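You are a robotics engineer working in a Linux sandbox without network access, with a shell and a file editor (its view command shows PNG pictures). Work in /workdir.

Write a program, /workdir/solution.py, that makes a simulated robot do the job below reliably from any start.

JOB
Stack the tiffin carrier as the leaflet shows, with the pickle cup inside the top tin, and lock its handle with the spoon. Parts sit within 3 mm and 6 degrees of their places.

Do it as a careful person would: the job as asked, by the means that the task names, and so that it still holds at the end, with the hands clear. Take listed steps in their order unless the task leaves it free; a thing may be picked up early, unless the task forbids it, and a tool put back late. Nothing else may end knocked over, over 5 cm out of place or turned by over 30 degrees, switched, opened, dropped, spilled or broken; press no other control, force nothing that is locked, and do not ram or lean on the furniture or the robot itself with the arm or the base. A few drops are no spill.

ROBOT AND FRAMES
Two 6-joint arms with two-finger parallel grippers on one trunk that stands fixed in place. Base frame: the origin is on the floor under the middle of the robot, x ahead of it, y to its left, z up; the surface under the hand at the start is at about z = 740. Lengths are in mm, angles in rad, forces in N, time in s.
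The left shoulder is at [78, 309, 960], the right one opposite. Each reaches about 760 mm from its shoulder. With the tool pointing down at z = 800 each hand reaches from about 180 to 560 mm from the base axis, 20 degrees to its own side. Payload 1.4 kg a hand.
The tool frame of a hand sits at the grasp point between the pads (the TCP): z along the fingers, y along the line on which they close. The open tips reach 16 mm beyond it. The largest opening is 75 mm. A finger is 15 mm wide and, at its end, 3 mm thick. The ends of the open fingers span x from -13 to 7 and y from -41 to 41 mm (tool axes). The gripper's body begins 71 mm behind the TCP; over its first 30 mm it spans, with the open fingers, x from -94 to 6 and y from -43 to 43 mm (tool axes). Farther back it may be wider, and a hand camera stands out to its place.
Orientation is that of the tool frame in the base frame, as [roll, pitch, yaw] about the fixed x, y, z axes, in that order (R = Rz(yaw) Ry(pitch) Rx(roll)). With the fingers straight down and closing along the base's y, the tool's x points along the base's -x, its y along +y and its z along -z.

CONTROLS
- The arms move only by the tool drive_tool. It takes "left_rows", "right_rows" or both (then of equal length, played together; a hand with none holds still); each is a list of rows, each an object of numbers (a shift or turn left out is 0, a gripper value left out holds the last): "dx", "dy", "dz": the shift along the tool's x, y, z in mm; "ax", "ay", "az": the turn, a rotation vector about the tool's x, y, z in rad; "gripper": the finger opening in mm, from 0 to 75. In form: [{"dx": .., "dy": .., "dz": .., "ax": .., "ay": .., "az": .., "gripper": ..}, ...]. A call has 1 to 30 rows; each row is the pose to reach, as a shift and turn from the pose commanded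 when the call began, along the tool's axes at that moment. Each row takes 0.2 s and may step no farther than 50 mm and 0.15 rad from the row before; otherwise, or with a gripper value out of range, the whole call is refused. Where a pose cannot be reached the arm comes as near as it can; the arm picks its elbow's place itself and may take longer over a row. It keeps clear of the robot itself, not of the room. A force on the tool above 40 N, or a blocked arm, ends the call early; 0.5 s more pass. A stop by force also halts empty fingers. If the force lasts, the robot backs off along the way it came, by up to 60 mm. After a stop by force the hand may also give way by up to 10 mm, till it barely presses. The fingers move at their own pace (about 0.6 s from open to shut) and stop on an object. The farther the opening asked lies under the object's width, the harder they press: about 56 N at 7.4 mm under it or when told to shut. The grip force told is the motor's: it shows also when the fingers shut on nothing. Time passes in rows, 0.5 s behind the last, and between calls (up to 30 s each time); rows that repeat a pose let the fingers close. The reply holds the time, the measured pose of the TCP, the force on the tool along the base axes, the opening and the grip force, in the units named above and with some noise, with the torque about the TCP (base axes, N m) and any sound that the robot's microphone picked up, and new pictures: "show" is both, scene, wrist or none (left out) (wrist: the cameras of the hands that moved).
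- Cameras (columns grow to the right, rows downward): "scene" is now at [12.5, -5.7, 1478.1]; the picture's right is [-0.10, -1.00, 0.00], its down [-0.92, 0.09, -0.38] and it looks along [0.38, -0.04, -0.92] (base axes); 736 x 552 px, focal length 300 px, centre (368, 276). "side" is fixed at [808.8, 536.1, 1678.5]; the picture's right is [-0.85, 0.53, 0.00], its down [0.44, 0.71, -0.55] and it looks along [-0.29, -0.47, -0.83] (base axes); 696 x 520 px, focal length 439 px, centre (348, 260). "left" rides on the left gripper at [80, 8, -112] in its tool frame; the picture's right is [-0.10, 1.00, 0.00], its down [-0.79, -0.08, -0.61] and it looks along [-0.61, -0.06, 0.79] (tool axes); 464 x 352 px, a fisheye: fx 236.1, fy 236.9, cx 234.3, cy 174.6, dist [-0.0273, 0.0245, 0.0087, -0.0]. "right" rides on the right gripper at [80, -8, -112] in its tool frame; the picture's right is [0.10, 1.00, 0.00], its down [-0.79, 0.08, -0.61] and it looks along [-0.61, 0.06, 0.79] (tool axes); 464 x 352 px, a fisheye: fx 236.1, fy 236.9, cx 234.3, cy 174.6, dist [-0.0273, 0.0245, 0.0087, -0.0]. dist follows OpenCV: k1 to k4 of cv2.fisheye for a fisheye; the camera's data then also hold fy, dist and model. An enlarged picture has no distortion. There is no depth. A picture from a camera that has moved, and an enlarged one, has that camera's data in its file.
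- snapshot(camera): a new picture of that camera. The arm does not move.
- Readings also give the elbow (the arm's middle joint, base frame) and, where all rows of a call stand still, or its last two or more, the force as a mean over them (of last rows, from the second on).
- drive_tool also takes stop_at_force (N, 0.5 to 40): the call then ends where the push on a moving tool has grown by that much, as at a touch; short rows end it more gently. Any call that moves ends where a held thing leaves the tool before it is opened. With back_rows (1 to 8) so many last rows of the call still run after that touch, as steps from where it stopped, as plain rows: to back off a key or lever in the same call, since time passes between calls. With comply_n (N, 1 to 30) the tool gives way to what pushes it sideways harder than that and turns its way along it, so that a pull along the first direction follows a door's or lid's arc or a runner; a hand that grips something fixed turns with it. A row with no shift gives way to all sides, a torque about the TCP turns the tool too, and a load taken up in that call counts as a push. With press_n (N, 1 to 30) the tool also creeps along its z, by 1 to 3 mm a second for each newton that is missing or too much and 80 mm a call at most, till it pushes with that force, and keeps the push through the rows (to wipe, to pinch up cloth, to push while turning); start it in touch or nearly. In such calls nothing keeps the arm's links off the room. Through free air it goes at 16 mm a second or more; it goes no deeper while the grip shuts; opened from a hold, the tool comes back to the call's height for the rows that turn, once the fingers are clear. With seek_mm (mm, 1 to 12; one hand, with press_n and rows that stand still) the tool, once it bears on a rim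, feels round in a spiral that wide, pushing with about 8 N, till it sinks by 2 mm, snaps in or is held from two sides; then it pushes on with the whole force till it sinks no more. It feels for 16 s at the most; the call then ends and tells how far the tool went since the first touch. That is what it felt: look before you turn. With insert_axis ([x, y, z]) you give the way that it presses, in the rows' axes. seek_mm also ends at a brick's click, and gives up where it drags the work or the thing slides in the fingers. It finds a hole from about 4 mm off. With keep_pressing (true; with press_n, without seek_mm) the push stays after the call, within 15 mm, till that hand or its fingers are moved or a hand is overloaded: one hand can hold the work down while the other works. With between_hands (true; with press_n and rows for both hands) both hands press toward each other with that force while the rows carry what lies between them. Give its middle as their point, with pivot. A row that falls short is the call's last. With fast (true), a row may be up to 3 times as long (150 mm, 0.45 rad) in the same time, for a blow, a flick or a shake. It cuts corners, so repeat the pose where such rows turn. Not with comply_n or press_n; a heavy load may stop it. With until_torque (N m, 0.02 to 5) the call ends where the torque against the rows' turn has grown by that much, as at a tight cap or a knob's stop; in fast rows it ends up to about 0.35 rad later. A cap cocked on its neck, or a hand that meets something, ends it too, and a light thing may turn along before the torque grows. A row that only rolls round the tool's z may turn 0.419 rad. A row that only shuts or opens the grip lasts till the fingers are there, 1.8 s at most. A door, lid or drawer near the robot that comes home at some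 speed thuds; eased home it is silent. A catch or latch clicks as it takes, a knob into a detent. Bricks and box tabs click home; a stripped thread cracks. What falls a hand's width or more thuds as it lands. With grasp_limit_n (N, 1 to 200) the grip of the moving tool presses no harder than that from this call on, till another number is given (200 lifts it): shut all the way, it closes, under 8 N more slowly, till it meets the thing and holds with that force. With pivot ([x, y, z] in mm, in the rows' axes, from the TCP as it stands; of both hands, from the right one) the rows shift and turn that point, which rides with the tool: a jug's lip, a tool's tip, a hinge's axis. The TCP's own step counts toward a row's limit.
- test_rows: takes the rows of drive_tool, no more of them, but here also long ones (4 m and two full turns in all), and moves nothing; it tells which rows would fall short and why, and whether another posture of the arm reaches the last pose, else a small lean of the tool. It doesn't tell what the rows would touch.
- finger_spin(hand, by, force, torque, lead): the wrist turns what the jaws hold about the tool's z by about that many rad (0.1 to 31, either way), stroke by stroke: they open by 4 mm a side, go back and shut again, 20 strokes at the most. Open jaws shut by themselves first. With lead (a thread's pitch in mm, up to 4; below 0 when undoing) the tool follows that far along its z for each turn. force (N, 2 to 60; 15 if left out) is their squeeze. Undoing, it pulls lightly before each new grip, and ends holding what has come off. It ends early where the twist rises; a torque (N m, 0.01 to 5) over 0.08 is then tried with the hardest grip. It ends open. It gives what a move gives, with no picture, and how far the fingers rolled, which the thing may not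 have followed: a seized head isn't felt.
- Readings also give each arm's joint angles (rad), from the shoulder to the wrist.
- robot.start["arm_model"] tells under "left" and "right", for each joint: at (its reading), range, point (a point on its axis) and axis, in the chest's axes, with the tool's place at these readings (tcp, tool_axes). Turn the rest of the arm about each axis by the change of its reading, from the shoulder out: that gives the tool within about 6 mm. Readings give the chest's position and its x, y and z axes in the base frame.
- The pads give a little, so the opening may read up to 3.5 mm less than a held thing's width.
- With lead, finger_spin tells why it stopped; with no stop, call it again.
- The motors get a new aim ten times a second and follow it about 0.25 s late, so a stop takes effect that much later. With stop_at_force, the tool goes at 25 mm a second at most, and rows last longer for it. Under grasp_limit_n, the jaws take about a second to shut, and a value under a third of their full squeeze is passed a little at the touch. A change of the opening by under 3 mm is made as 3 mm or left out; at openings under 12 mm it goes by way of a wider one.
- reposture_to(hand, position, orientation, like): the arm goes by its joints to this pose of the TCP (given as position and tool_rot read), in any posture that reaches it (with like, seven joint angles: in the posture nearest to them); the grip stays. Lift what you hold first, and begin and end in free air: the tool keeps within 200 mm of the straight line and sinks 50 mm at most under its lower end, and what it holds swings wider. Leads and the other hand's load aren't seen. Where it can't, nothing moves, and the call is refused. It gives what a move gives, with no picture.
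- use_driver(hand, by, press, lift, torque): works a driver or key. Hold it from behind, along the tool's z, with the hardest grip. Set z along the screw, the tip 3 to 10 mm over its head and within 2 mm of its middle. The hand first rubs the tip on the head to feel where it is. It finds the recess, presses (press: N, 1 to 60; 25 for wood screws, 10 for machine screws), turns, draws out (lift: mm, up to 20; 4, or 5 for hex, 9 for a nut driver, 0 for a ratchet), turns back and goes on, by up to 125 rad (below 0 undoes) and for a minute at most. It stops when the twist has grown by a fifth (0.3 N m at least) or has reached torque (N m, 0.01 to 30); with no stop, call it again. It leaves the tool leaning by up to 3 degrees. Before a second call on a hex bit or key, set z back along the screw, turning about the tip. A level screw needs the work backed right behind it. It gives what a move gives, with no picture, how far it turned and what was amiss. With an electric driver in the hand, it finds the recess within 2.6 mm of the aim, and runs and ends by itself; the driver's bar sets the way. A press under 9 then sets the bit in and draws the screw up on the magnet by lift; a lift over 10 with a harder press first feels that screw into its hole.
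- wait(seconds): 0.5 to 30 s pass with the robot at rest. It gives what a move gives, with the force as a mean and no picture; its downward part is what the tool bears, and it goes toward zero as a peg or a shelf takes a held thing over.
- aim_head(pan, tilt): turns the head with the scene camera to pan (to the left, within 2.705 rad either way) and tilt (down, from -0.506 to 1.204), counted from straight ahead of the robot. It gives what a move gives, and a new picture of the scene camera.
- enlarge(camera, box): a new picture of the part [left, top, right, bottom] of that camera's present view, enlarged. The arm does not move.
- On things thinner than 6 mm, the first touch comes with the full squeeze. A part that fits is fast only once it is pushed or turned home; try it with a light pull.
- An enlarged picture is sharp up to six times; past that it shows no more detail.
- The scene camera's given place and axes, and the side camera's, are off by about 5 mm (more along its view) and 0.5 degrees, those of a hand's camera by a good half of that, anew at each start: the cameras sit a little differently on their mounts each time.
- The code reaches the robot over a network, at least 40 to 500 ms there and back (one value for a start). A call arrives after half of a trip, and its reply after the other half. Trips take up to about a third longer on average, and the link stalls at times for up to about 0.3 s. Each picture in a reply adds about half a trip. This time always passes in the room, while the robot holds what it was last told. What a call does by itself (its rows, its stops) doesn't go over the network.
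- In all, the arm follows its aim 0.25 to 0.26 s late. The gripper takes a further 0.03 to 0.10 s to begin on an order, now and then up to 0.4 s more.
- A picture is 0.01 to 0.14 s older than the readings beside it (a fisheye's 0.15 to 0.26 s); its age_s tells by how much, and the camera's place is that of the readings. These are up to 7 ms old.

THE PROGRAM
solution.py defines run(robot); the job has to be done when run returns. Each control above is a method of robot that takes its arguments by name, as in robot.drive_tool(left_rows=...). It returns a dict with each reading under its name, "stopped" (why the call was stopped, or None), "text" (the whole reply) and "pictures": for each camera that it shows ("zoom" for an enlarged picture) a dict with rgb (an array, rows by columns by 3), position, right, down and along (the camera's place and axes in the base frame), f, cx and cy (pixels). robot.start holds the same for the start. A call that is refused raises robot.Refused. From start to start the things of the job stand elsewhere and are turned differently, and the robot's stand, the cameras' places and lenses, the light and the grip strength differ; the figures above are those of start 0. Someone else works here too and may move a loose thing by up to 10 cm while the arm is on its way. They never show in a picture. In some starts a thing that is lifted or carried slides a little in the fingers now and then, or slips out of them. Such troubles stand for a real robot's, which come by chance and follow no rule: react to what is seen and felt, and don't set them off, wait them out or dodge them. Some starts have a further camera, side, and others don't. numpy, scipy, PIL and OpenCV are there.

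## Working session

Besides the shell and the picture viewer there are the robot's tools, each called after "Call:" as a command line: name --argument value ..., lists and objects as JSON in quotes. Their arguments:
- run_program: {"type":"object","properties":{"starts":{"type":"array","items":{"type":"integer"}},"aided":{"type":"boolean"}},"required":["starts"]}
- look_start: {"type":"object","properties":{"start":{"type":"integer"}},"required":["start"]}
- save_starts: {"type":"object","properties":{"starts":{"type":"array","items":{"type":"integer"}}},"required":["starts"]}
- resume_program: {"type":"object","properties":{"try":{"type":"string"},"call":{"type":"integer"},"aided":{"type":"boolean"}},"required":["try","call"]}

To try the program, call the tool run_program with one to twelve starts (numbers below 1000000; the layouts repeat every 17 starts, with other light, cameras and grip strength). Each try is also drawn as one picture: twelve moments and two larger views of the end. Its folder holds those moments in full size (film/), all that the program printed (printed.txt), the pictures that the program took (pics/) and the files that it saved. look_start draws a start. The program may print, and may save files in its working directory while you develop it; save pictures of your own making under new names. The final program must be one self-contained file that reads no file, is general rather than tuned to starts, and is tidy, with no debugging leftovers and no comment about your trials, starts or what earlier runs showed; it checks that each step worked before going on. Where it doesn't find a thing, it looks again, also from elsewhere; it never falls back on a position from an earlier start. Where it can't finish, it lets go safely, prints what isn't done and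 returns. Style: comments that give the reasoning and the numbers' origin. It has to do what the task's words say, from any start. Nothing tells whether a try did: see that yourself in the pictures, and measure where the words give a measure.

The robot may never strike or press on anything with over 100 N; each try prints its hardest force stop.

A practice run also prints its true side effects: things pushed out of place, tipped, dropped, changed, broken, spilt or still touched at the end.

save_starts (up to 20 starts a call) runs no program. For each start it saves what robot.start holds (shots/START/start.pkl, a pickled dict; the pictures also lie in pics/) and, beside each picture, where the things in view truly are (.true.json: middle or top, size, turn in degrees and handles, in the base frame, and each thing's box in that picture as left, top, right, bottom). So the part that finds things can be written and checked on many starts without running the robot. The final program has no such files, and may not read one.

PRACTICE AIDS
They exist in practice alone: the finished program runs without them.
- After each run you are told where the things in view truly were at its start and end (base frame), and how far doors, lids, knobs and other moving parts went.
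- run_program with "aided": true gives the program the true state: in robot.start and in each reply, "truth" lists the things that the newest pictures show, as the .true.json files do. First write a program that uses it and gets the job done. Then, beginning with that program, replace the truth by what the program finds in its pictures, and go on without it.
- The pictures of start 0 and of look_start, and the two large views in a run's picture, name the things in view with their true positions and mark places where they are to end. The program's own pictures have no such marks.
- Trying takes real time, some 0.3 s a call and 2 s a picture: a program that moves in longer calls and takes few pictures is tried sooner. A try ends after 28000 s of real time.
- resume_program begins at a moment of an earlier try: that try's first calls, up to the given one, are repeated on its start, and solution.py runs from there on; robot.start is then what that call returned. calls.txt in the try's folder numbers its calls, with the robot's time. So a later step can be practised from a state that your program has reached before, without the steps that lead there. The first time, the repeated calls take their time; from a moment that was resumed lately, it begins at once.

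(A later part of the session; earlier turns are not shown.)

```bash
cd /workdir && cat src/30_plan.py src/40_arm.py
```

```text
# ---------------------------------------------------------------- planning
# The gripper's shape, in tool axes, is from the task's figures and from side views: a
# finger is a triangle with a 12 mm tip at z = 16, upright on its +x side and slanting on
# the other, and it thickens from 3 mm at the tip to 26 mm at its root.


def finger_section(z):
    """A finger's least x and its thickness at this z."""
    return (np.interp(z, (-64, -50, -31, 16), (-94, -90, -50, -7)),
            np.interp(z, (-55, -12, 16), (26, 8, 3)))


def corners(middle, half):
    return np.add(middle, np.multiply(half, list(itertools.product((-1, 1), repeat=3))))


def drum(radius, low, high, middle=(0, 0, 0)):
    return np.vstack([ring(radius, z, 0, count=20)[:, :3] for z in (low, high)]) + middle


def gripper_balls(opening):
    """Spheres (x, y, z, radius) that fill the gripper and its camera."""
    balls = []
    for z in (13, 6, -2, -11, -21, -32, -44, -56):
        back, thickness = finger_section(z)
        radius = max(thickness / 2, 3)
        for x in np.linspace(back + radius, 5 - radius, int((5 - back) / (1.2 * radius + 5)) + 1):
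            balls += [(x, s * (opening + thickness) / 2, z, radius) for s in (-1, 1)]
    balls += [(x, y, -79, 14) for x in np.linspace(-83, -5, 6) for y in (-30, -10, 10, 30)]
    balls += [(-44, 0, z, 32) for z in (-110, -135, -166)]
    balls += [(x, 0, -124, 11) for x in range(-5, 75, 14)] + [(89, 0, -124, 25)]
    return np.array(balls, float)


def gripper_bodies(opening, fingers_only=False):
    """Convex bodies, 2 mm oversize, that cover the gripper in a picture."""
    bodies = []
    for s, levels in itertools.product((-1, 1), ((18, -12), (-12, -31), (-31, -50, -66))):
        bodies.append(np.array([(x, s * y, z) for z in levels
                                for x in (finger_section(z)[0] - 2, 7)
                                for y in (opening / 2 - 1, opening / 2 + 2 + finger_section(z)[1])]))
    bodies.append(corners((-44, 0, -79), (52, 46, 15)))
    if not fingers_only:
        bodies += [drum(33, -200, -90, (-44, 0, 0)), corners((30, 0, -124), (50, 13, 8)),
                   corners((89, 0, -124), (20, 24, 20))]
    return bodies


def part_body(kind):
    """Points whose hull holds the part."""
    if kind == "handle":
        return np.vstack([corners((0, 0, 2.5), (71, 14, 2.5)), corners((0, 0, 23), (9, 32, 23))])
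    if kind == "spoon":
        return np.vstack([corners((0, 0, 0), (100, 2.5, 2.5)), corners((BOWL, 0, -2), (15, 14, 3))])
    body = drum(RADIUS[kind], 0, HEIGHT[kind])
    if kind == "tin":
        return np.vstack([body, corners((0, 0, 36), (64, 11, 7))])
    if kind == "frame":
        return np.vstack([body, corners((0, 0, POST_TOP), (60, 7, 0))])
    return body


def part_balls(kind):
    if kind == "spoon":
        return np.array([(x, 0, 0, 12 if x > 60 else 4) for x in np.linspace(-96, 88, 12)])
    if kind == "handle":
        return np.array([(x, y, 5, 6) for x in np.linspace(-66, 66, 9) for y in (-9, 9)]
                        + [(0, y, z, 10) for y in (-24, 24) for z in (10, 36)])
    points = [drum(RADIUS[kind] - 6, 7, max(HEIGHT[kind] - 7, 7)), [(0, 0, 7)]]
    if kind == "tin":
        points.append(corners((0, 0, 36), (58, 5, 0))[::2])
    if kind == "frame":
        points.append([(x, 0, z) for x in (-POST_X, POST_X) for z in range(30, 180, 20)])
    return np.pad(np.vstack(points), ((0, 0), (0, 1)), constant_values=7.0)


def moved_balls(place, balls):
    return np.column_stack([apply(place, balls[:, :3]), balls[:, 3]])


class Solid:
    """An obstacle: a box, or with a bore an upright tube (bore 0: a cylinder)."""

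    def __init__(self, place, middle, half, bore=None):
        self.place, self.half, self.bore = place @ pose(middle), np.array(half, float), bore

    def distance(self, points):
        local = np.abs((points - self.place[:3, 3]) @ self.place[:3, :3])
        if self.bore is None:
            beyond = local - self.half
        else:
            radius = np.hypot(local[..., 0], local[..., 1])
            wall = np.maximum(radius - self.half[0], self.bore - radius)
            beyond = np.stack([wall, local[..., 2] - self.half[2]], axis=-1)
        return norm(np.maximum(beyond, 0)) + np.minimum(beyond.max(axis=-1), 0)


def block(x0, x1, y0, y1, z0, z1):
    low, high = np.array([x0, y0, z0]), np.array([x1, y1, z1])
    return Solid(np.eye(4), (low + high) / 2, (high - low) / 2)


def part_solids(kind, place):
    if kind == "handle":
        return [Solid(place, (0, 0, 2.5), (71, 14, 2.5)), Solid(place, (0, 0, 23), (9, 32, 23))]
    if kind == "spoon":
        return [Solid(place, (0, 0, -8), (100, 20, 14))]  # with the rest under it
    radius, half = RADIUS[kind], HEIGHT[kind] / 2
    solids = [Solid(place, Z * half, (radius, radius, half), 53 if kind == "tin" else 0)]
    for s in (-1, 1):
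        if kind == "tin":
            solids.append(Solid(place, (59 * s, 0, 36), (5, 11, 7)))
        if kind == "frame":
            solids.append(Solid(place, (POST_X * s, 0, POST_TOP / 2), (1.5, 7, POST_TOP / 2)))
    return solids


# The robot's mounting plate, head column and arm feet, from the head camera's pictures.
ROBOT = [block(-80, 154, -440, 440, 785, 854), Solid(np.eye(4), (0, 0, 1200), (50, 50, 400), 0)]
ROBOT += [Solid(np.eye(4), foot, (50, 50, 120), 0) for foot in ARM_FOOT.values()]


def clearance(tools, balls, solids):
    """Least gap, up to 60 mm, between the balls and the obstacles at each tool pose."""
    points, radii = apply(tools, balls[:, :3]), balls[:, 3]
    # Fingertips and held parts may come right down to the table; larger balls may not.
    gaps = (points[..., 2] - radii - TABLE + np.where(radii < 13, 25, 0)).min(axis=1)
    middles = points.mean(axis=1)
    extent = (norm(balls[:, :3] - balls[:, :3].mean(axis=0)) + radii).max()
    for solid in solids:
        near = solid.distance(middles) < extent + 60
        if near.any():
            gaps[near] = np.minimum(gaps[near], (solid.distance(points[near]) - radii).min(axis=1))
    return np.minimum(gaps, 60)


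class Grasp:
    """A way to hold a part. Grasps of one family differ only by the part's symmetry."""

    def __init__(self, kind, family, point, depth, yaw, lean, cost, roll=0.0, span=None):
        """The fingers' lowest corner lies depth under the point, their overlap centred on it."""
        self.family, self.cost = (family, lean), cost
        self.width, self.opening = span or SPANS[kind]
        axes = tool_axes(yaw, lean, roll)
        down, ahead = rot(Y * lean) @ Z, rot(Y * lean) @ X
        outline = np.array([(5, 0, -64), (5, 0, 16), (-7, 0, 16), (-50, 0, -31)], float)
        rise = (outline[1] - outline) @ down
        middle = (np.interp(depth, rise[1::-1], outline[1::-1] @ ahead)
                  + np.interp(depth, rise[1:], outline[1:] @ ahead)) / 2
        self.pad = middle * ahead + (outline[1] @ down - depth) * down
        self.tool = pose(point - axes @ self.pad, axes)  # in the part's axes
        # The way in has two stops: just over the part, and before that one drawn back along
        # the fingers, from where the hand's camera sees the part beyond the fingertips.
        top = POST_TOP if kind == "frame" else HEIGHT[kind]
        back = -Z / np.cos(lean)
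        over = (back if kind == "frame" else -down) * (top - point[2] + depth + 8)
        self.way_in = np.array([pose(over + 32 * back), pose(over), np.eye(4)])


# The opening that the fingers read on each part, and the opening with which they come to it.
SPANS = {"tin": (3.2, 22), "frame": (2.7, 24), "lid": (18.4, 36), "cup": (44.5, 58),
         "handle": (17.5, 38), "spoon": (4.5, 16)}


def grasps_of(kind):
    """Ways to hold a part, each with a cost; a strong lean is for reach only."""
    def leans(*degrees, best=15):
        return [(d * DEG, ((d - best) / 22) ** 2) for d in degrees]

    grasps, half_turns = [], (0, np.pi)
    if kind == "tin":  # by the wall, clear of the lugs
        for angle, flip, way, (lean, cost) in itertools.product(
                np.arange(50, 131, 10) * DEG, half_turns, (-1, 1), leans(0, 10, 20, 30, 40, 50)):
            grasps.append(Grasp(kind, (angle, way), rot(Z * (angle + flip)) @ (54, 0, 41), 15,
                                angle + flip + way * np.pi / 2, lean, cost))
    elif kind == "frame":  # by a post's faces or its edges, under the window
        for flip, (lean, cost) in itertools.product(half_turns, leans(0, 10, 20, 30, 40, 50)):
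            post = rot(Z * flip) @ (POST_X, 0, 150)
            for yaw in (-90, 90):
                grasps.append(Grasp(kind, yaw, post, 16, flip + yaw * DEG, lean, cost))
            for yaw in (0, 180):
                grasps.append(Grasp(kind, yaw, post, 16, flip + yaw * DEG, lean, cost + 2,
                                    span=(13.5, 36)))
    elif kind in ROUND:  # the lid by its knob, the cup across
        z, depth = (10.5, 5.5) if kind == "lid" else (19, 8)
        for yaw, (lean, cost) in itertools.product(
                np.arange(0, 360, 10) * DEG, leans(10, 20, 30, 38)):
            grasps.append(Grasp(kind, None, Z * z, depth, yaw, lean, cost))
    elif kind == "bowl":  # the spoon by its bowl's rim, where it can pivot up and down
        for roll, (lean, cost) in itertools.product((-10, 0, 10), leans(0, 10, 20, 30)):
            grasps.append(Grasp("spoon", roll, X * BOWL, 7, np.pi, lean,
                                cost + (roll / 15) ** 2, roll * DEG, span=(26.5, 42)))
    elif kind == "handle":  # by the top of the arch, across it or from end to end
        for flip, (lean, cost) in itertools.product(half_turns, leans(0, 10, 20, 30, 40, best=5)):
            grasps += [Grasp(kind, "across", Z * 41, 9, flip + np.pi / 2, lean, cost),
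                       Grasp(kind, "along", Z * 39, 8, flip, lean, cost + 3, span=(63, 75))]
    else:  # the spoon, by the neck; rolled where the stack or the robot's plate is in the way
        for roll, (lean, cost) in itertools.product(
                np.arange(-52.5, 38, 7.5), leans(0, 10, 20, 30, best=22)):
            grasps.append(Grasp(kind, roll, X * NECK, 5, np.pi, lean,
                                cost + (roll / 30) ** 2, -roll * DEG))
    return grasps


GRASPS = {kind: grasps_of(kind) for kind in [*HEIGHT, "bowl"]}
LEAST_ROOM, LEAST_GAP = 0.14, 5.0  # rad to a joint's end, mm to an obstacle


def strain(hand, sweeps, balls, solids):
    """Cost of each of many short moves (moves, poses, 4, 4); infinite where one can't be made.

    The tool is up to 6 degrees from where it reads, so joints need room left to correct that.
    """
    room = joint_room(hand, sweeps).min(axis=1)
    cost = np.full(len(sweeps), np.inf)
    able = room > LEAST_ROOM
    if able.any():
        gap = clearance(sweeps[able].reshape(-1, 4, 4), balls, solids)
        gap = gap.reshape(able.sum(), -1).min(axis=1)
        bend = joints_for(hand, sweeps[able])[..., 2].min(axis=1)
        spare = (UPPER_ARM + FOREARM) * (1 - np.cos(bend / 2))  # reach left, in mm
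        cost[able] = np.where((gap > LEAST_GAP) & (spare > 18),
                              3 * np.exp((LEAST_ROOM - room[able]) / 0.09)
                              + 4 * np.exp((LEAST_GAP - np.maximum(gap, 0)) / 6)
                              + 4 * np.exp((18 - spare) / 12), np.inf)
    return cost


def best_by_family(hand, kind, place, solids, entry=None, further_cost=lambda grasp: 0):
    """For each family, (cost, grasp) of its best grasp on a part at this place.

    entry lists the shifts from the place through which the held part has to come to it.
    """
    best = {}
    for opening in {grasp.opening for grasp in GRASPS[kind]}:
        grasps = [grasp for grasp in GRASPS[kind] if grasp.opening == opening]
        sweeps = place @ np.array([grasp.tool @ grasp.way_in for grasp in grasps])
        if entry is not None:
            ends = np.vstack([entry, 0 * Z])
            sweeps = np.stack([shifted(sweeps[:, -1], shift)
                               for shift in [*ends, *(ends[1:] + ends[:-1]) / 2]], axis=1)
        for grasp, cost in zip(grasps, strain(hand, sweeps, gripper_balls(opening), solids)):
            lowest = best.get(grasp.family, (np.inf,))[0]
            if cost < lowest and (cost := cost + further_cost(grasp)) < lowest:
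                best[grasp.family] = cost, grasp
    return best


def swung(hand, a, b, count):
    """Poses from a to b that swing round the arm's foot, which keeps them in its reach."""
    ends = []
    for tool in (a, b):
        wrist = apply(tool, WRIST_IN_TOOL[None])[0] - ARM_FOOT[hand]
        swing = np.arctan2(wrist[1], wrist[0])
        angles = Rotation.from_matrix(rot(-Z * swing) @ tool[:3, :3] @ FINGERS_DOWN).as_euler("ZXY")
        ends.append([swing, norm(wrist[:2]), wrist[2], *angles])
    swing, out, up, yaw, roll, pitch = np.linspace(*ends, count).T
    axes = Rotation.from_euler("ZXY", np.c_[yaw + swing, roll, pitch]).as_matrix() @ FINGERS_DOWN
    tools = np.tile(np.eye(4), (count, 1, 1))
    tools[:, :3, :3] = axes
    tools[:, :3, 3] = (ARM_FOOT[hand] + np.c_[out * np.cos(swing), out * np.sin(swing), up]
                       - axes @ WRIST_IN_TOOL)
    return tools


def effort(tools):
    """Running length of a chain of poses, a radian counting as 300 mm."""
    turns = rotvec(tools[1:, :3, :3] @ np.swapaxes(tools[:-1, :3, :3], 1, 2))
    steps = np.maximum(norm(np.diff(tools[:, :3, 3], axis=0)), 300 * norm(turns))
    return np.r_[0, np.cumsum(steps)]


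def paced(chain, stride):
    """Poses along a chain, stride mm apart at most, starting and ending gently."""
    along = effort(chain)
    count = int(np.ceil(along[-1] / stride))
    steps = np.ones(1) if count < 2 else np.r_[0.4, np.ones(count - 1), 0.55, 0.25]
    rows = []
    for length in np.cumsum(steps) / steps.sum() * along[-1]:
        index = np.interp(length, along, np.arange(len(chain)))
        low = min(int(index), len(chain) - 2)
        rows.append(between(chain[low], chain[low + 1], index - low))
    return rows


def route(hand, start, goal, balls, solids):
    """A chain of poses from start to goal, raised and drawn in where it must be, or None."""
    def leg(a, b):
        return swung(hand, a, b, int(effort(swung(hand, a, b, 5))[-1] / 12) + 2)

    def detours(end):
        inward = unit((ARM_FOOT[hand] - end[:3, 3]) * [1, 1, 0])
        rises = {0} | {z - end[2, 3] for z in (860, 920, 975, 1010) if z > end[2, 3]}
        sidesteps = [inward * back for back in (0, 60, 130, 220, -60)]
        sidesteps += [X * 80 + Y * 140 * np.sign(ARM_FOOT[hand][1])]  # round the back of a post
        ways = [leg(end, shifted(end, Z * up + step)) for up in sorted(rises) for step in sidesteps]
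        gap = min(clearance(end[None], balls, solids)[0], 20) - 4
        return [way for way in ways if joint_room(hand, way).min() > room
                and clearance(way, balls, solids).min() > gap]

    room = min(joint_room(hand, np.array([start, goal])).min() - 0.02, 0.05)
    pairs = sorted(itertools.product(detours(start), detours(goal)),
                   key=lambda p: sum(norm(a[:3, 3] - b[:3, 3]) for a, b in (
                       (start, p[0][-1]), (p[0][-1], p[1][-1]), (p[1][-1], goal))))
    best, best_gap = None, 8.0
    for leaving, arriving in pairs:
        middle = leg(leaving[-1], arriving[-1])
        if joint_room(hand, middle).min() > room:
            gap = clearance(middle, balls, solids).min()
            if gap > best_gap:
                best, best_gap = np.concatenate([leaving, middle, arriving[::-1]]), gap + 1
            if gap > 26:  # covers the arm's sag and the cameras' error together
                break
    return best



# ------------------------------------------------------------------- robot


class Setback(Exception):
    """A step didn't go as planned; the job looks again and tries anew."""


class Load:
    """A part in a hand: its kind, its grasp, its pose in tool axes, and how to get rid of it."""

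    def __init__(self, kind, grasp, origin, reading):
        self.kind, self.grasp = kind, grasp
        self.in_hand = inv(grasp.tool)
        self.origin = origin  # where it was taken; None once it had better stay where it is
        self.origin_reading = reading
        self.way_out = None  # a tool pose to back out to, where it can't simply be lifted


class Arm:
    """One arm: turns poses into rows, and lands where it should in spite of joint friction.

    A pose has three forms: the aim that is commanded, the reading of the motors, and where
    the tool truly is by the last picture.
    """

    # Friction makes each joint trail its aim by about this dead band, and move in small
    # jumps. Aims that swing through the band and die away centre the joints, to about 0.5 mm
    # at the tool. The elbow swings against the shoulder, so the tool itself barely stirs.
    DEAD_BAND = np.array([3.5, 9, 7, 4, 4, 4]) / 1000
    SWINGS = np.outer([2.6, -2.2, 1.85, -1.55, 1.3, -1.1, 0.9, -0.75, 0],
                      DEAD_BAND * [1, 1, -1, 1, 1, 1])
    STIFFNESS = np.array([80, 80, 80, 10, 10, 10]) * 1000.0  # N mm per rad, from force and give

    def __init__(self, rig, hand):
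        self.rig, self.hand, self.load = rig, hand, None
        self.aim, self.aim_is_sure = self.reading, True
        self.sag = np.zeros(6)  # aim less reading, by joint, with the friction centred
        self.shift, self.skew = np.zeros(3), np.zeros(3)  # true pose less reading
        self.mount = inv(self.reading) @ camera_place(rig.lenses[hand])

    @property
    def reading(self):
        reply = self.rig.reply
        return pose(reply[self.hand + "_position"],
                    Rotation.from_euler("xyz", reply[self.hand + "_tool_rot"]).as_matrix())

    @property
    def tool(self):
        return pose(self.reading[:3, 3] + self.shift, rot(self.skew) @ self.reading[:3, :3])

    @property
    def opening(self):
        return self.rig.reply[self.hand + "_opening"]

    @property
    def force(self):
        return np.array(self.rig.reply[self.hand + "_wrist_force"])

    def seen_at(self, tool):
        """Takes this as the true pose, if the readings can be that far off; tells if so."""
        shift, skew = offset(self.reading, tool)
        credible = norm(shift[:2]) < 45 and abs(shift[2]) < 22 and norm(skew) < 14 * DEG
        if credible:
            self.shift, self.skew = shift, skew
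        return credible

    def reading_for(self, tool, share=1.0):
        return pose(tool[:3, 3] - share * self.shift, rot(-share * self.skew) @ tool[:3, :3])

    def bodies(self, fingers_only=False):
        return [apply(self.tool, body) for body in gripper_bodies(self.opening, fingers_only)]

    def play(self, aims, opening=None, **options):
        """Runs through aims, a row each; returns why it ended early, or None."""
        for first in range(0, len(aims), 30):
            batch = np.array(aims[first:first + 30])
            rows = [dict(zip(("dx", "dy", "dz", "ax", "ay", "az"),
                             np.r_[step[:3, 3], rotvec(step[:3, :3])].tolist()))
                    for step in inv(self.aim) @ batch]
            if opening is not None:
                rows[0]["gripper"] = float(opening)
            reply = self.rig.robot.drive_tool(**{self.hand + "_rows": rows}, **options)
            self.rig.reply, self.aim = reply, batch[-1]
            if reply["stopped"] or "out of reach" in reply["text"]:
                self.aim, self.aim_is_sure = self.reading, False
                return reply["stopped"] or "out of reach"
        return None

    def aims_at(self, joints):
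        return tools_at(self.hand, np.clip(joints + self.sag, JOINT_LOW, JOINT_HIGH))

    def follow(self, readings, stride, opening=None, **options):
        """Moves so that the readings follow a chain; returns why it ended early, or None."""
        joints = joints_for(self.hand, np.array([self.reading, *readings]))
        # Each joint is led by its dead band, or the tool would swerve as they set off in turn.
        rates = np.diff(joints, axis=0) * len(readings)
        aims = self.aims_at(joints[1:] + 0.9 * self.DEAD_BAND * np.clip(rates / 0.004, -1, 1))
        rows = paced(np.array([self.aim, *aims]), stride)
        return self.play(rows + rows[-1:], opening, **options)  # the last row lets it arrive

    def insist(self, stopped):
        if stopped:
            raise Setback(f"the {self.hand} arm was stopped: {stopped}")

    def glide(self, tool, stride=10, slack=np.inf, loose=Z):
        """A straight move of the true tool, then settling till it reads within slack."""
        goal = self.reading_for(tool)
        if apart(self.reading, goal) > 3 or slack == np.inf:
            self.insist(self.follow([between(self.reading, goal, share)
                                     for share in np.linspace(0.08, 1, 12)], stride))
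        joints = joints_for(self.hand, goal)
        for _ in range(3):
            if apart(self.reading, goal, loose) < slack:
                break
            self.insist(self.play(self.aims_at(joints + self.SWINGS)))
            # The limit keeps the aim from creeping on and on where the tool bears on something.
            self.sag = np.clip(self.sag + 0.5 * (joints - joints_for(self.hand, self.reading)),
                               -0.022, 0.022)

    def press_down(self, force):
        """Bears down with this force, and lets up again.

        Each joint's aim is set ahead by as much as the force bends it, so nothing pushes sideways.
        """
        joints = joints_for(self.hand, self.reading)
        heights = tools_at(self.hand, joints + 1e-4 * np.eye(7, 6))[:, 2, 3]
        give = (heights[6] - heights[:6]) / 1e-4 / self.STIFFNESS
        start, asked = joints_for(self.hand, self.aim), 0.0

        def ramp(to):
            levels = np.linspace(asked, to, int(abs(to - asked) / 2.5) + 2)[1:]
            return tools_at(self.hand, start + np.outer([*levels, to, to, to], give))

        for _ in range(4):
            missing = force - self.force[2]
            if missing < 1.5 or asked > 1.3 * force:
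                break
            self.insist(self.play(ramp(asked + 0.8 * missing)))
            asked += 0.8 * missing
        self.insist(self.play(ramp(0.0)))

    def rise_to(self, height):
        """Goes straight up. After a stop the aim is uncertain; in free air it is the reading."""
        for _ in range(3):
            self.glide(shifted(self.tool, Z * max(height - self.tool[2, 3], 0)))
            if self.aim_is_sure:
                break
            self.aim = self.reading
            self.aim_is_sure = self.tool[2, 3] > height - 6

    def travel(self, tool, solids, opening=None):
        """A long move round the obstacles. The error seen at its start fades on the way."""
        balls = gripper_balls(max(self.opening, opening or 0))
        if self.load:
            balls = np.vstack([balls, moved_balls(self.load.in_hand, part_balls(self.load.kind))])
        chain = route(self.hand, self.tool, tool, balls, solids)
        if chain is None:
            raise Setback(f"no free way for the {self.hand} arm")
        along = effort(chain)
        shares = np.clip(1 - along / max(along[-1], 400), 0, 1)
        readings = [self.reading_for(*pair) for pair in zip(chain, shares)]
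        self.shift, self.skew = self.shift * shares[-1], self.skew * shares[-1]
        self.sag *= 0.5  # much of it belongs to the posture that is left behind
        self.insist(self.follow(readings, 25 if self.load else 40, opening))

    def grip(self, opening, **options):
        self.play([self.aim] * 3, opening, **options)

    def measure_mount(self):
        """Finds where the hand's camera sits, by the open fingertips; tells if it did."""
        view = self.rig.enlarged(self.hand, apply(self.tool, corners((0, 0, -10), (5, 55, 26))), 6)
        fit = locate("fingers", self.tool, view, 14, spreads(10, 10, 0.2, 0.2), turn=0)
        if fit.share > 0.6:
            self.mount = inv(fit.place) @ view.place
        return fit.share > 0.9


class Rig:
    """The robot: its arms, its last readings, and enlarged views from its cameras."""

    def __init__(self, robot):
        self.robot, self.reply = robot, robot.start
        self.lenses = {name: robot.snapshot(camera=name)["pictures"][name]
                       for name in ("scene", *ARM_FOOT)}
        self.arms = {hand: Arm(self, hand) for hand in ARM_FOOT}
        self.head = camera_place(self.lenses["scene"])

    def overview(self):
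        return View(self.robot.snapshot(camera="scene")["pictures"]["scene"], self.head)

    def camera(self, name):
        return self.head if name == "scene" else self.arms[name].tool @ self.arms[name].mount

    def enlarged(self, name, points, margin):
        """A view that holds the points with margin mm round them."""
        lens = self.lenses[name]
        local = apply(inv(self.camera(name)), points)
        local = (local[:, None] + margin * np.array([X, -X, Y, -Y])).reshape(-1, 3)
        if name == "scene":
            offsets = local[:, :2] / local[:, 2:]
        else:  # the fisheye's radius grows with the angle, to within a percent
            offsets = unit(local[:, :2]) * np.arctan2(norm(local[:, :2]), local[:, 2])[:, None]
        pixels = offsets * lens["f"] + [lens["cx"], lens["cy"]]
        size = np.array(lens["rgb"].shape[1::-1])
        # Undone, the fisheye's outermost columns would swamp the rest of the picture.
        border = np.array([0 if name == "scene" else 30, 0])
        low = np.clip(pixels.min(axis=0), border, size - border - 40)
        high = np.clip(pixels.max(axis=0), low + 40, size - border)
        reply = self.robot.enlarge(camera=name, box=np.r_[low, high].tolist())
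        return View(reply["pictures"]["zoom"], self.camera(name))
```

```bash
cd /workdir && cat src/50_bench.py dev/hooks.py
```

```text
# ------------------------------------------------------------------- bench
# The leaflet's steps, each with the height of the seated part's foot over the table.

LAYERS = [("tin", 5.0), ("lid", 35.3), ("tin", 51.4), ("lid", 81.7), ("tin", 97.8),
          ("cup", 102.5), ("lid", 128.1), ("handle", 148.1)]
# The spoon lies on the handle's 5 mm plate; the leaflet shows its shank centred on the stack.
SPOON_SEAT = pose((20, 0, LAYERS[-1][1] + 5 + SHANK_RADIUS))
PLATE = corners((35, 0, 850), (116, 441, 0))  # hides the table's near edge from the head


class Part:
    def __init__(self, kind, place):
        self.kind, self.place = kind, place

    @property
    def body(self):
        return apply(self.place, part_body(self.kind))

    def distance(self, place):
        return norm(self.place[:2, 3] - place[:2, 3])


class Bench:
    """What is known of the table: where the parts are, and what the arms must keep off."""

    def __init__(self, rig):
        self.rig = rig
        self.frame, self.loose = None, []
        self.layers = []  # the seated parts, in the frame's axes
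        self.plan = Plan(rig.overview())
        self.table = self.plan.table_bounds()
        if self.table is None:
            raise Setback("the table isn't in view")
        # Walls may stand just beyond the table's edges.
        _, far, right, left = self.table
        self.fixtures = ROBOT + [block(far + 30, 2000, -2000, 2000, 0, 2000),
                                 block(-500, 2000, -2000, right - 40, 0, 2000),
                                 block(-500, 2000, left + 40, 2000, 0, 2000)]
        self.rest = []  # the spoon's rest, taken to be under the spoon where that is first seen

    @property
    def stack(self):
        return [Part(part.kind, self.frame.place @ part.place) for part in self.layers]

    def solids(self, without=None):
        """Obstacles: everything but one part."""
        parts = [part for part in [self.frame, *self.stack, *self.loose]
                 if part not in (None, without)]
        rest = [] if without and without.kind == "spoon" else self.rest
        return self.fixtures + rest + [solid for part in parts
                                       for solid in part_solids(part.kind, part.place)]

    def stack_body(self, layers):
        """In the frame's axes, what so many layers hide of it; its posts stand outside them."""
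        tops = [z + HEIGHT[kind] for kind, z in LAYERS[:layers] if kind in ("tin", "lid")]
        return [drum(RADIUS["tin"] + 0.5, 8, max(tops))] if tops else []

    def hiders(self, part):
        """In the part's axes, the bodies of the stack that may stand in front of it."""
        if part is self.frame:
            return self.stack_body(len(self.layers))
        if part.kind != "spoon" or part.place[2, 3] < TABLE + 100:
            return []
        bodies = [corners((x, 0, 165), (2, 7.5, 12)) for x in (-POST_X, POST_X)]
        bodies += [corners((0, 0, 190), (10, 33, 5)), corners((0, -28, 172), (10, 5, 19))]
        return [apply(inv(part.place) @ self.frame.place, body) for body in bodies]

    def examine(self, kind, guess, span=22, spread=STANDING, turn=None, riders=(), model=None,
                camera="scene"):
        """A close look at what may be a part."""
        view = self.rig.enlarged(camera, Part(kind, guess).body, span + 14)
        turn = turn or (90 * DEG if kind in ("tin", "frame") else 8 * DEG)
        if kind == "spoon" and guess[2, 3] < TABLE + 30:  # is there wood under it?
            beside = corners((-5, 0, -8), (25, 11, 0))
            _, g, b = np.median(sample(view.rgb, view.project(apply(guess, beside))), axis=0)
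            if g < 1.25 * b:
                guess = standing(kind, guess, view.eye, lying=OFF_REST)
        fit = locate(model or kind, guess, view, span, spread, turn, riders,
                     [PLATE] if camera == "scene" else [])
        if kind in ("tin", "lid"):  # their rims are alike, so the colour inside has to agree
            inside = view.project(apply(fit.place, ring(35, HEIGHT[kind], 0)[:, :3]))
            if (np.median(sample(view.layers, inside)[:, TEAL]) > 8) != (kind == "lid"):
                return Fit(guess)
        return fit

    def first_survey(self):
        """Finds the parts and tall things, and corrects the head camera's pose by them.

        The frame's posts show its tilt, and the parts' feet its height.
        """
        self.find_frame(UNLEVELLED)
        self.find_loose(UNLEVELLED)
        eye = self.rig.head[:3, 3]
        fix = pose(eye, turn_onto(self.frame.place[:3, 2], Z)) @ pose(-eye)
        feet = [(fix @ part.place)[2, 3] for part in [self.frame, *self.loose]
                if part.kind in ("frame", "tin", "lid")]
        fix = shifted(fix, Z * (TABLE - np.median(feet)))
        self.rig.head = self.plan.view.place = fix @ self.rig.head
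        for part in [self.frame, *self.loose]:
            part.place = standing(part.kind, fix @ part.place, self.rig.head[:3, 3])
        for near, _, right, left in self.plan.tall_things(self.table):
            self.fixtures.append(block(near, 2000, right, left, TABLE, TABLE + 280))

    def find_loose(self, spread=STANDING):
        """Looks over the table; a part that lies where it was known to isn't examined anew."""
        self.plan = Plan(self.rig.overview())
        known, self.loose = self.loose, []
        wanted = [kind for kind, _ in LAYERS[len(self.layers):]] + ["spoon"]
        guesses = {kind: self.plan.candidates(kind, wanted.count(kind) + 3)
                   for kind in ("lid", "tin", "handle", "cup", "spoon") if kind in wanted}
        self.loose = [part for part in known
                      if any(part.distance(guess) < 9 for guess in guesses.get(part.kind, ()))]
        for kind in guesses:
            for guess in guesses[kind]:
                if (len(self.parts_of(kind)) < wanted.count(kind)
                        and not self.behind_stack(guess)
                        and all(part.distance(guess) > 30 for part in self.loose)):
                    fit = self.examine(kind, guess, spread=spread)
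                    if convincing(kind, fit):
                        self.loose.append(Part(kind, fit.place))
        self.note_rest()

    def find_under(self, hand, kind):
        """Looks for a part on the table under a hand's camera."""
        x, y, _ = eye = self.rig.camera(hand)[:3, 3]
        plan = Plan(self.rig.enlarged(hand, corners((x + 70, y, TABLE), (110, 330, 0)), 0))
        for guess in plan.candidates(kind, 3):
            fit = self.examine(kind, guess, spread=FREE, camera=hand)
            if convincing(kind, fit) and self.frame.distance(fit.place) > 60:
                self.loose.append(Part(kind, standing(kind, fit.place, eye)))
                break
        self.note_rest()

    def behind_stack(self, place):
        view = self.plan.view
        bodies = self.stack_body(len(self.layers)) + [drum(RADIUS["frame"], 0, 8)]
        return view.covered(view.project(place[None, :3, 3]),
                            [apply(self.frame.place, body) for body in bodies])[0]

    def note_rest(self):
        for spoon in self.parts_of("spoon"):
            self.rest = self.rest or [Solid(spoon.place, (-5, 0, -9), (50, 20, 12))]

    def parts_of(self, kind):
        return [part for part in self.loose if part.kind == kind]

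    def forget(self, part):
        self.loose = [other for other in self.loose if other is not part]

    def find_frame(self, spread=UPRIGHT):
        """Finds the frame; of its two like poses, that whose y points away from the head."""
        riders = self.stack_body(len(self.layers) + 1) if self.frame else []
        best = self.frame and self.examine("frame", self.frame.place, 20, spread, 30 * DEG, riders)
        if not best or best.share < 0.62:
            # It is new to us or has been moved: whatever tops it shows where to look.
            self.plan = Plan(self.rig.overview())
            tops = [("frame", 0.0)] + [layer for layer in LAYERS[:len(self.layers) + 1]
                                       if layer[0] in ("tin", "lid")]
            for kind, lift in tops[-2:] if self.frame else tops[:1]:
                for guess in self.plan.candidates(kind, 5, lift):
                    if not best or best.share < 0.8:
                        fit = self.examine("frame", shifted(guess, -Z * lift), 22, spread,
                                           riders=riders)
                        best = fit if not best or fit.seen > best.seen else best
        if not best or not best.good:
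            raise Setback("the frame isn't in view")
        place = matched("frame", best.place, self.facing_head(best.place[:3, 3]))
        self.frame = self.frame or Part("frame", place)
        self.frame.place = place

    def facing_head(self, spot):
        x, y, _ = spot - self.rig.head[:3, 3]
        return level(spot, np.arctan2(y, x) - np.pi / 2)

    def seat(self):
        """Where the next layer belongs. A tin has some play, and its lid and cup go by it."""
        kind, z = LAYERS[len(self.layers)]
        tins = [part.place[:3, 3] * [1, 1, 0] for part in self.layers if part.kind == "tin"]
        play = tins[-1] * {"lid": 1, "cup": 0.5}.get(kind, 0) if tins else 0 * Z
        return self.frame.place @ pose(play + Z * z)

    def next_layer(self):
        """The next layer's part if it is on the stack, well seated or not; else None."""
        kind, seat = LAYERS[len(self.layers)][0], self.seat()
        span, spread = (32, spreads(50, 1, 1, 1)) if kind == "cup" else (15, FREE)
        for lift in (0,) if kind == "cup" else (0, 22):
            fit = self.examine(kind, shifted(seat, Z * lift), span, spread, 20 * DEG,
                               model="cup in tin" if kind == "cup" else None)
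            if (fit.share > 0.6 and self.frame.distance(fit.place) < span
                    and fit.place[2, 3] > seat[2, 3] - 8):
                return Part(kind, matched(kind, fit.place, seat))
        return None

    def accept(self, part):
        """Counts the next layer's part as stacked if it is well within 3 mm and 6 degrees."""
        seat = self.seat()
        shift, turn = offset(seat, part.place)
        # Distance is what the camera judges worst, so the place is taken at the seat's height.
        place = standing(part.kind, part.place, self.rig.head[:3, 3], seat[2, 3])
        seated = (norm(offset(seat, place)[0]) < (1.8 if part.kind == "cup" else 2.6)
                  and shift[2] < 2.5 and norm(turn[:2]) < (3 if part.kind == "handle" else 1.6) * DEG)
        if seated:
            self.layers.append(Part(part.kind, inv(self.frame.place) @ place))
        return seated

    def spoon_seats(self):
        """Where the spoon belongs, with its bowl on either side."""
        return [spun(self.frame.place, angle) @ SPOON_SEAT for angle in (0, np.pi)]

    def spoon_in_posts(self):
        """The spoon and its seat if it lies in a post's window, home or not; else None."""
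        for way, seat in itertools.product((15, 85), self.spoon_seats()):
            guess = Part("spoon", seat @ pose(way * X))
            fit = self.examine("spoon", guess.place, 38, spreads(50, 0.3, 0.3, 5, roll=20), 6 * DEG)
            if convincing("spoon", fit):
                return Part("spoon", fit.place), seat
        return None

    def free_spots(self, part, keep_off):
        """Places of bare table with room for the part, 190 mm or more from keep_off."""
        room = norm(part_body(part.kind)[:, :2]).max() + 22
        free = self.plan.free_radius()
        return [np.array([x, y, TABLE])
                for i, x in list(enumerate(Plan.XS))[::8] for j, y in list(enumerate(Plan.YS))[::8]
                if 250 < x < 620 and abs(y) < 640 and norm(keep_off[:2, 3] - (x, y)) > 190
                and (free[i, j] > room or part.distance(pose((x, y, 0))) < 17)]


def convincing(kind, fit):
    return fit.share > (0.55 if kind == "spoon" else 0.68) and fit.seen > 0.45


def standing(kind, place, eye, floor=TABLE, lying=None):
    """The pose slid along the line of sight till the part stands level on a floor."""
    if lying is None:
        lying = np.eye(4) if kind != "spoon" else ON_REST if place[2, 3] > TABLE + 10 else OFF_REST
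    rim = Z * HEIGHT[kind] * (kind in RADIUS)
    middle = apply(place, rim[None])[0]
    middle += (middle - eye) * (floor + lying[2, 3] - place[2, 3]) / (middle - eye)[2]
    return level((*middle[:2], floor), yaw_of(place)) @ lying


def matched(kind, place, other):
    """Of the poses that look alike by the part's symmetry, the one turned most like other."""
    turn = wrap(yaw_of(other) - yaw_of(place))
    return spun(place, turn if kind in ROUND else np.round(turn / np.pi) * np.pi)


# DEV HOOKS
import pickle, time, traceback, sys, builtins, base64
np.set_printoptions(precision=1, suppress=True, linewidth=200)
LOG = []; STATES = {}; _logf = []
def log(*a):
    if not _logf: _logf.append(open('log.txt', 'w'))
    builtins.print(*a, file=_logf[0], flush=True)
def print(*a, **k):
    log(Proxy.n, *a); builtins.print(Proxy.n, *[str(x)[:110] for x in a])
class Proxy:
    n = 0; t = 0.0; last = None; F = np.zeros(3); truth = {}
    def __init__(s, r): s.r = r; s.start = r.start; s.Refused = r.Refused
    def __getattr__(s, k):
        f = getattr(s.r, k)
        def g(**a):
            out = f(**a); Proxy.n += 1; Proxy.last = out
            if out.get('time'): Proxy.t = out['time']
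            if k == 'drive_tool':
                h = 'left' if 'left_rows' in a else 'right'
                Proxy.F = np.array(out[h + '_wrist_force'])
                odd = [l for l in out['text'].split('\n') if 'out of reach' in l or not l.startswith(('left', 'right', 'chest', 'head', 'time', 'stops so far'))]
                if out['stopped'] or odd: log('   !!', Proxy.n, out['stopped'], odd)
                if norm(Proxy.F) > 12: log('   force', Proxy.n, Proxy.F, out[h + '_position'])
            return out
        return g
NAMES = {'tiffin frame': 'frame', 'tiffin tin': 'tin', 'tin lid': 'lid', 'pickle cup': 'cup', 'carrying handle': 'handle', 'locking spoon': 'spoon'}
def true_of(kind, place):
    T = [t for t in (Proxy.last or {}).get('truth') or [] if NAMES.get(t['name']) == kind]
    if not T: return ''
    t = min(T, key=lambda t: norm(np.array(t['centre']) - place[:3, 3] - Z * HEIGHT[kind] / 2))
    return 'T %d %d %.0f y%d t%d' % (*t['centre'][:2], t['centre'][2] - t['size'][2] / 2 * (kind != 'spoon'), t['yaw'], t['tilt'])
def note(who, kind, guess, view, fit, a=(), k={}):
    LOG.append(dict(n=getattr(view, 'n', Proxy.n), who=who, kind=kind, guess=guess, cam=view.place, a=a, k=k, fit=fit.place, share=fit.share, truth=(Proxy.last or {}).get('truth')))
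    d, r = offset(guess, fit.place)
    log(' %3d %-10s %-6s %.2f/%.2f %s t%.1f y%.0f d%s r%s F%s %s' % (Proxy.n, who, kind, fit.share, fit.seen, fit.place[:3, 3], tilt_of(fit.place) / DEG, yaw_of(fit.place) / DEG, d, r / DEG, np.rint(Proxy.F).astype(int), true_of(kind, fit.place)))
_locate = locate
def locate(kind, guess, view, span, spread=FREE, turn=8 * DEG, riders=(), bodies=()):
    fit = _locate(kind, guess, view, span, spread, turn, riders, bodies)
    note(sys._getframe(1).f_code.co_name, kind, guess, view, fit, (span, spread, turn), dict(riders=riders, bodies=bodies))
    return fit
def after(cls, name, f):
    o = getattr(cls, name)
    def g(*a, **k):
        r = o(*a, **k); f(r, *a, **k); return r
    setattr(cls, name, g)
def before(cls, name, f):
    o = getattr(cls, name)
    def g(*a, **k):
        f(*a, **k); return o(*a, **k)
    setattr(cls, name, g)
SUMMARY = []
def _take(s, m, *a, **k):
    SUMMARY.append('%s@%d' % (m.part.kind[:3], Proxy.n))
    log('TAKE', Proxy.n, 't=%.0f' % Proxy.t, m.part.kind, m.hand, m.part.place[:3, 3], '->', m.goal[:3, 3], 'lean %.0f cost %.1f' % (m.grasp.family[1] / DEG, m.cost), np.array(m.grasp.family[0]))
before(Job, 'close_on', _take)
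after(Rig, 'enlarged', lambda r, *a, **k: setattr(r, 'n', Proxy.n))
after(Arm, 'grip', lambda r, s, o, **k: log('   grip', Proxy.n, o, '->', s.opening, 'shift', s.shift, 'skew', s.skew / DEG, 'sag', s.sag * 1000, 'F', Proxy.F))
after(Arm, 'seen_at', lambda r, s, t: LOG.append(dict(n=Proxy.n, who='seen', hand=s.hand, reading=s.reading, tool=t, load=s.load and s.load.kind)))
after(Job, 'sight_load', lambda r, s, arm: log('     in hand off', *[v * k for v, k in zip(offset(inv(arm.load.grasp.tool), arm.load.in_hand), (1, 1 / DEG))]))
before(Bench, 'accept', lambda s, p: log('SEATED?', Proxy.n, len(s.layers), p.kind, *[v * k for v, k in zip(offset(s.seat(), p.place), (1, 1 / DEG))]))
after(Bench, 'accept', lambda r, s, p: (SUMMARY.append('ok' if r else 'NO'), log('   ->', r)))
def freeze(o, memo):
    if isinstance(o, (Plan, Proxy)): return None
    if isinstance(o, dict): return {k: (('shape', v.shape) if k == 'rgb' else freeze(v, memo)) for k, v in o.items() if k not in ('pictures', 'truth')}
    if isinstance(o, list): return [freeze(v, memo) for v in o]
    if type(o).__name__ in globals() and hasattr(o, '__dict__'):
        if id(o) not in memo:
            memo[id(o)] = d = {'__c': type(o).__name__}; d.update(freeze(o.__dict__, memo))
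        return memo[id(o)]
    return o
def thaw(o, memo):
    if isinstance(o, list): return [thaw(v, memo) for v in o]
    if not isinstance(o, dict): return o
    if '__c' not in o: return {k: (np.zeros(v[1], np.uint8) if k == 'rgb' else thaw(v, memo)) for k, v in o.items()}
    if id(o) not in memo:
        c = globals()[o['__c']]; memo[id(o)] = x = c.__new__(c); x.__dict__.update({k: thaw(v, memo) for k, v in o.items() if k != '__c'})
    return memo[id(o)]
for _n in ('add_layer', 'lock'):
    if hasattr(Job, _n): before(Job, _n, lambda s, *a: STATES.__setitem__(Proxy.n, pickle.dumps(freeze(s, {}))))
def revive(robot, blob, n):
    job = thaw(pickle.loads(base64.b64decode(blob)), {}); job.rig.robot = robot; Proxy.n = n
    job.bench.plan = Plan(job.rig.overview()); return job
_run = run
def run(robot):
    try: _run(Proxy(robot))
    except Exception: builtins.print(traceback.format_exc()[-700:]); log(traceback.format_exc())
    pickle.dump(LOG, open('log.pkl', 'wb')); pickle.dump(STATES, open('states.pkl', 'wb'))
    builtins.print(' '.join(SUMMARY), 'cpu %.0f' % time.process_time())
```

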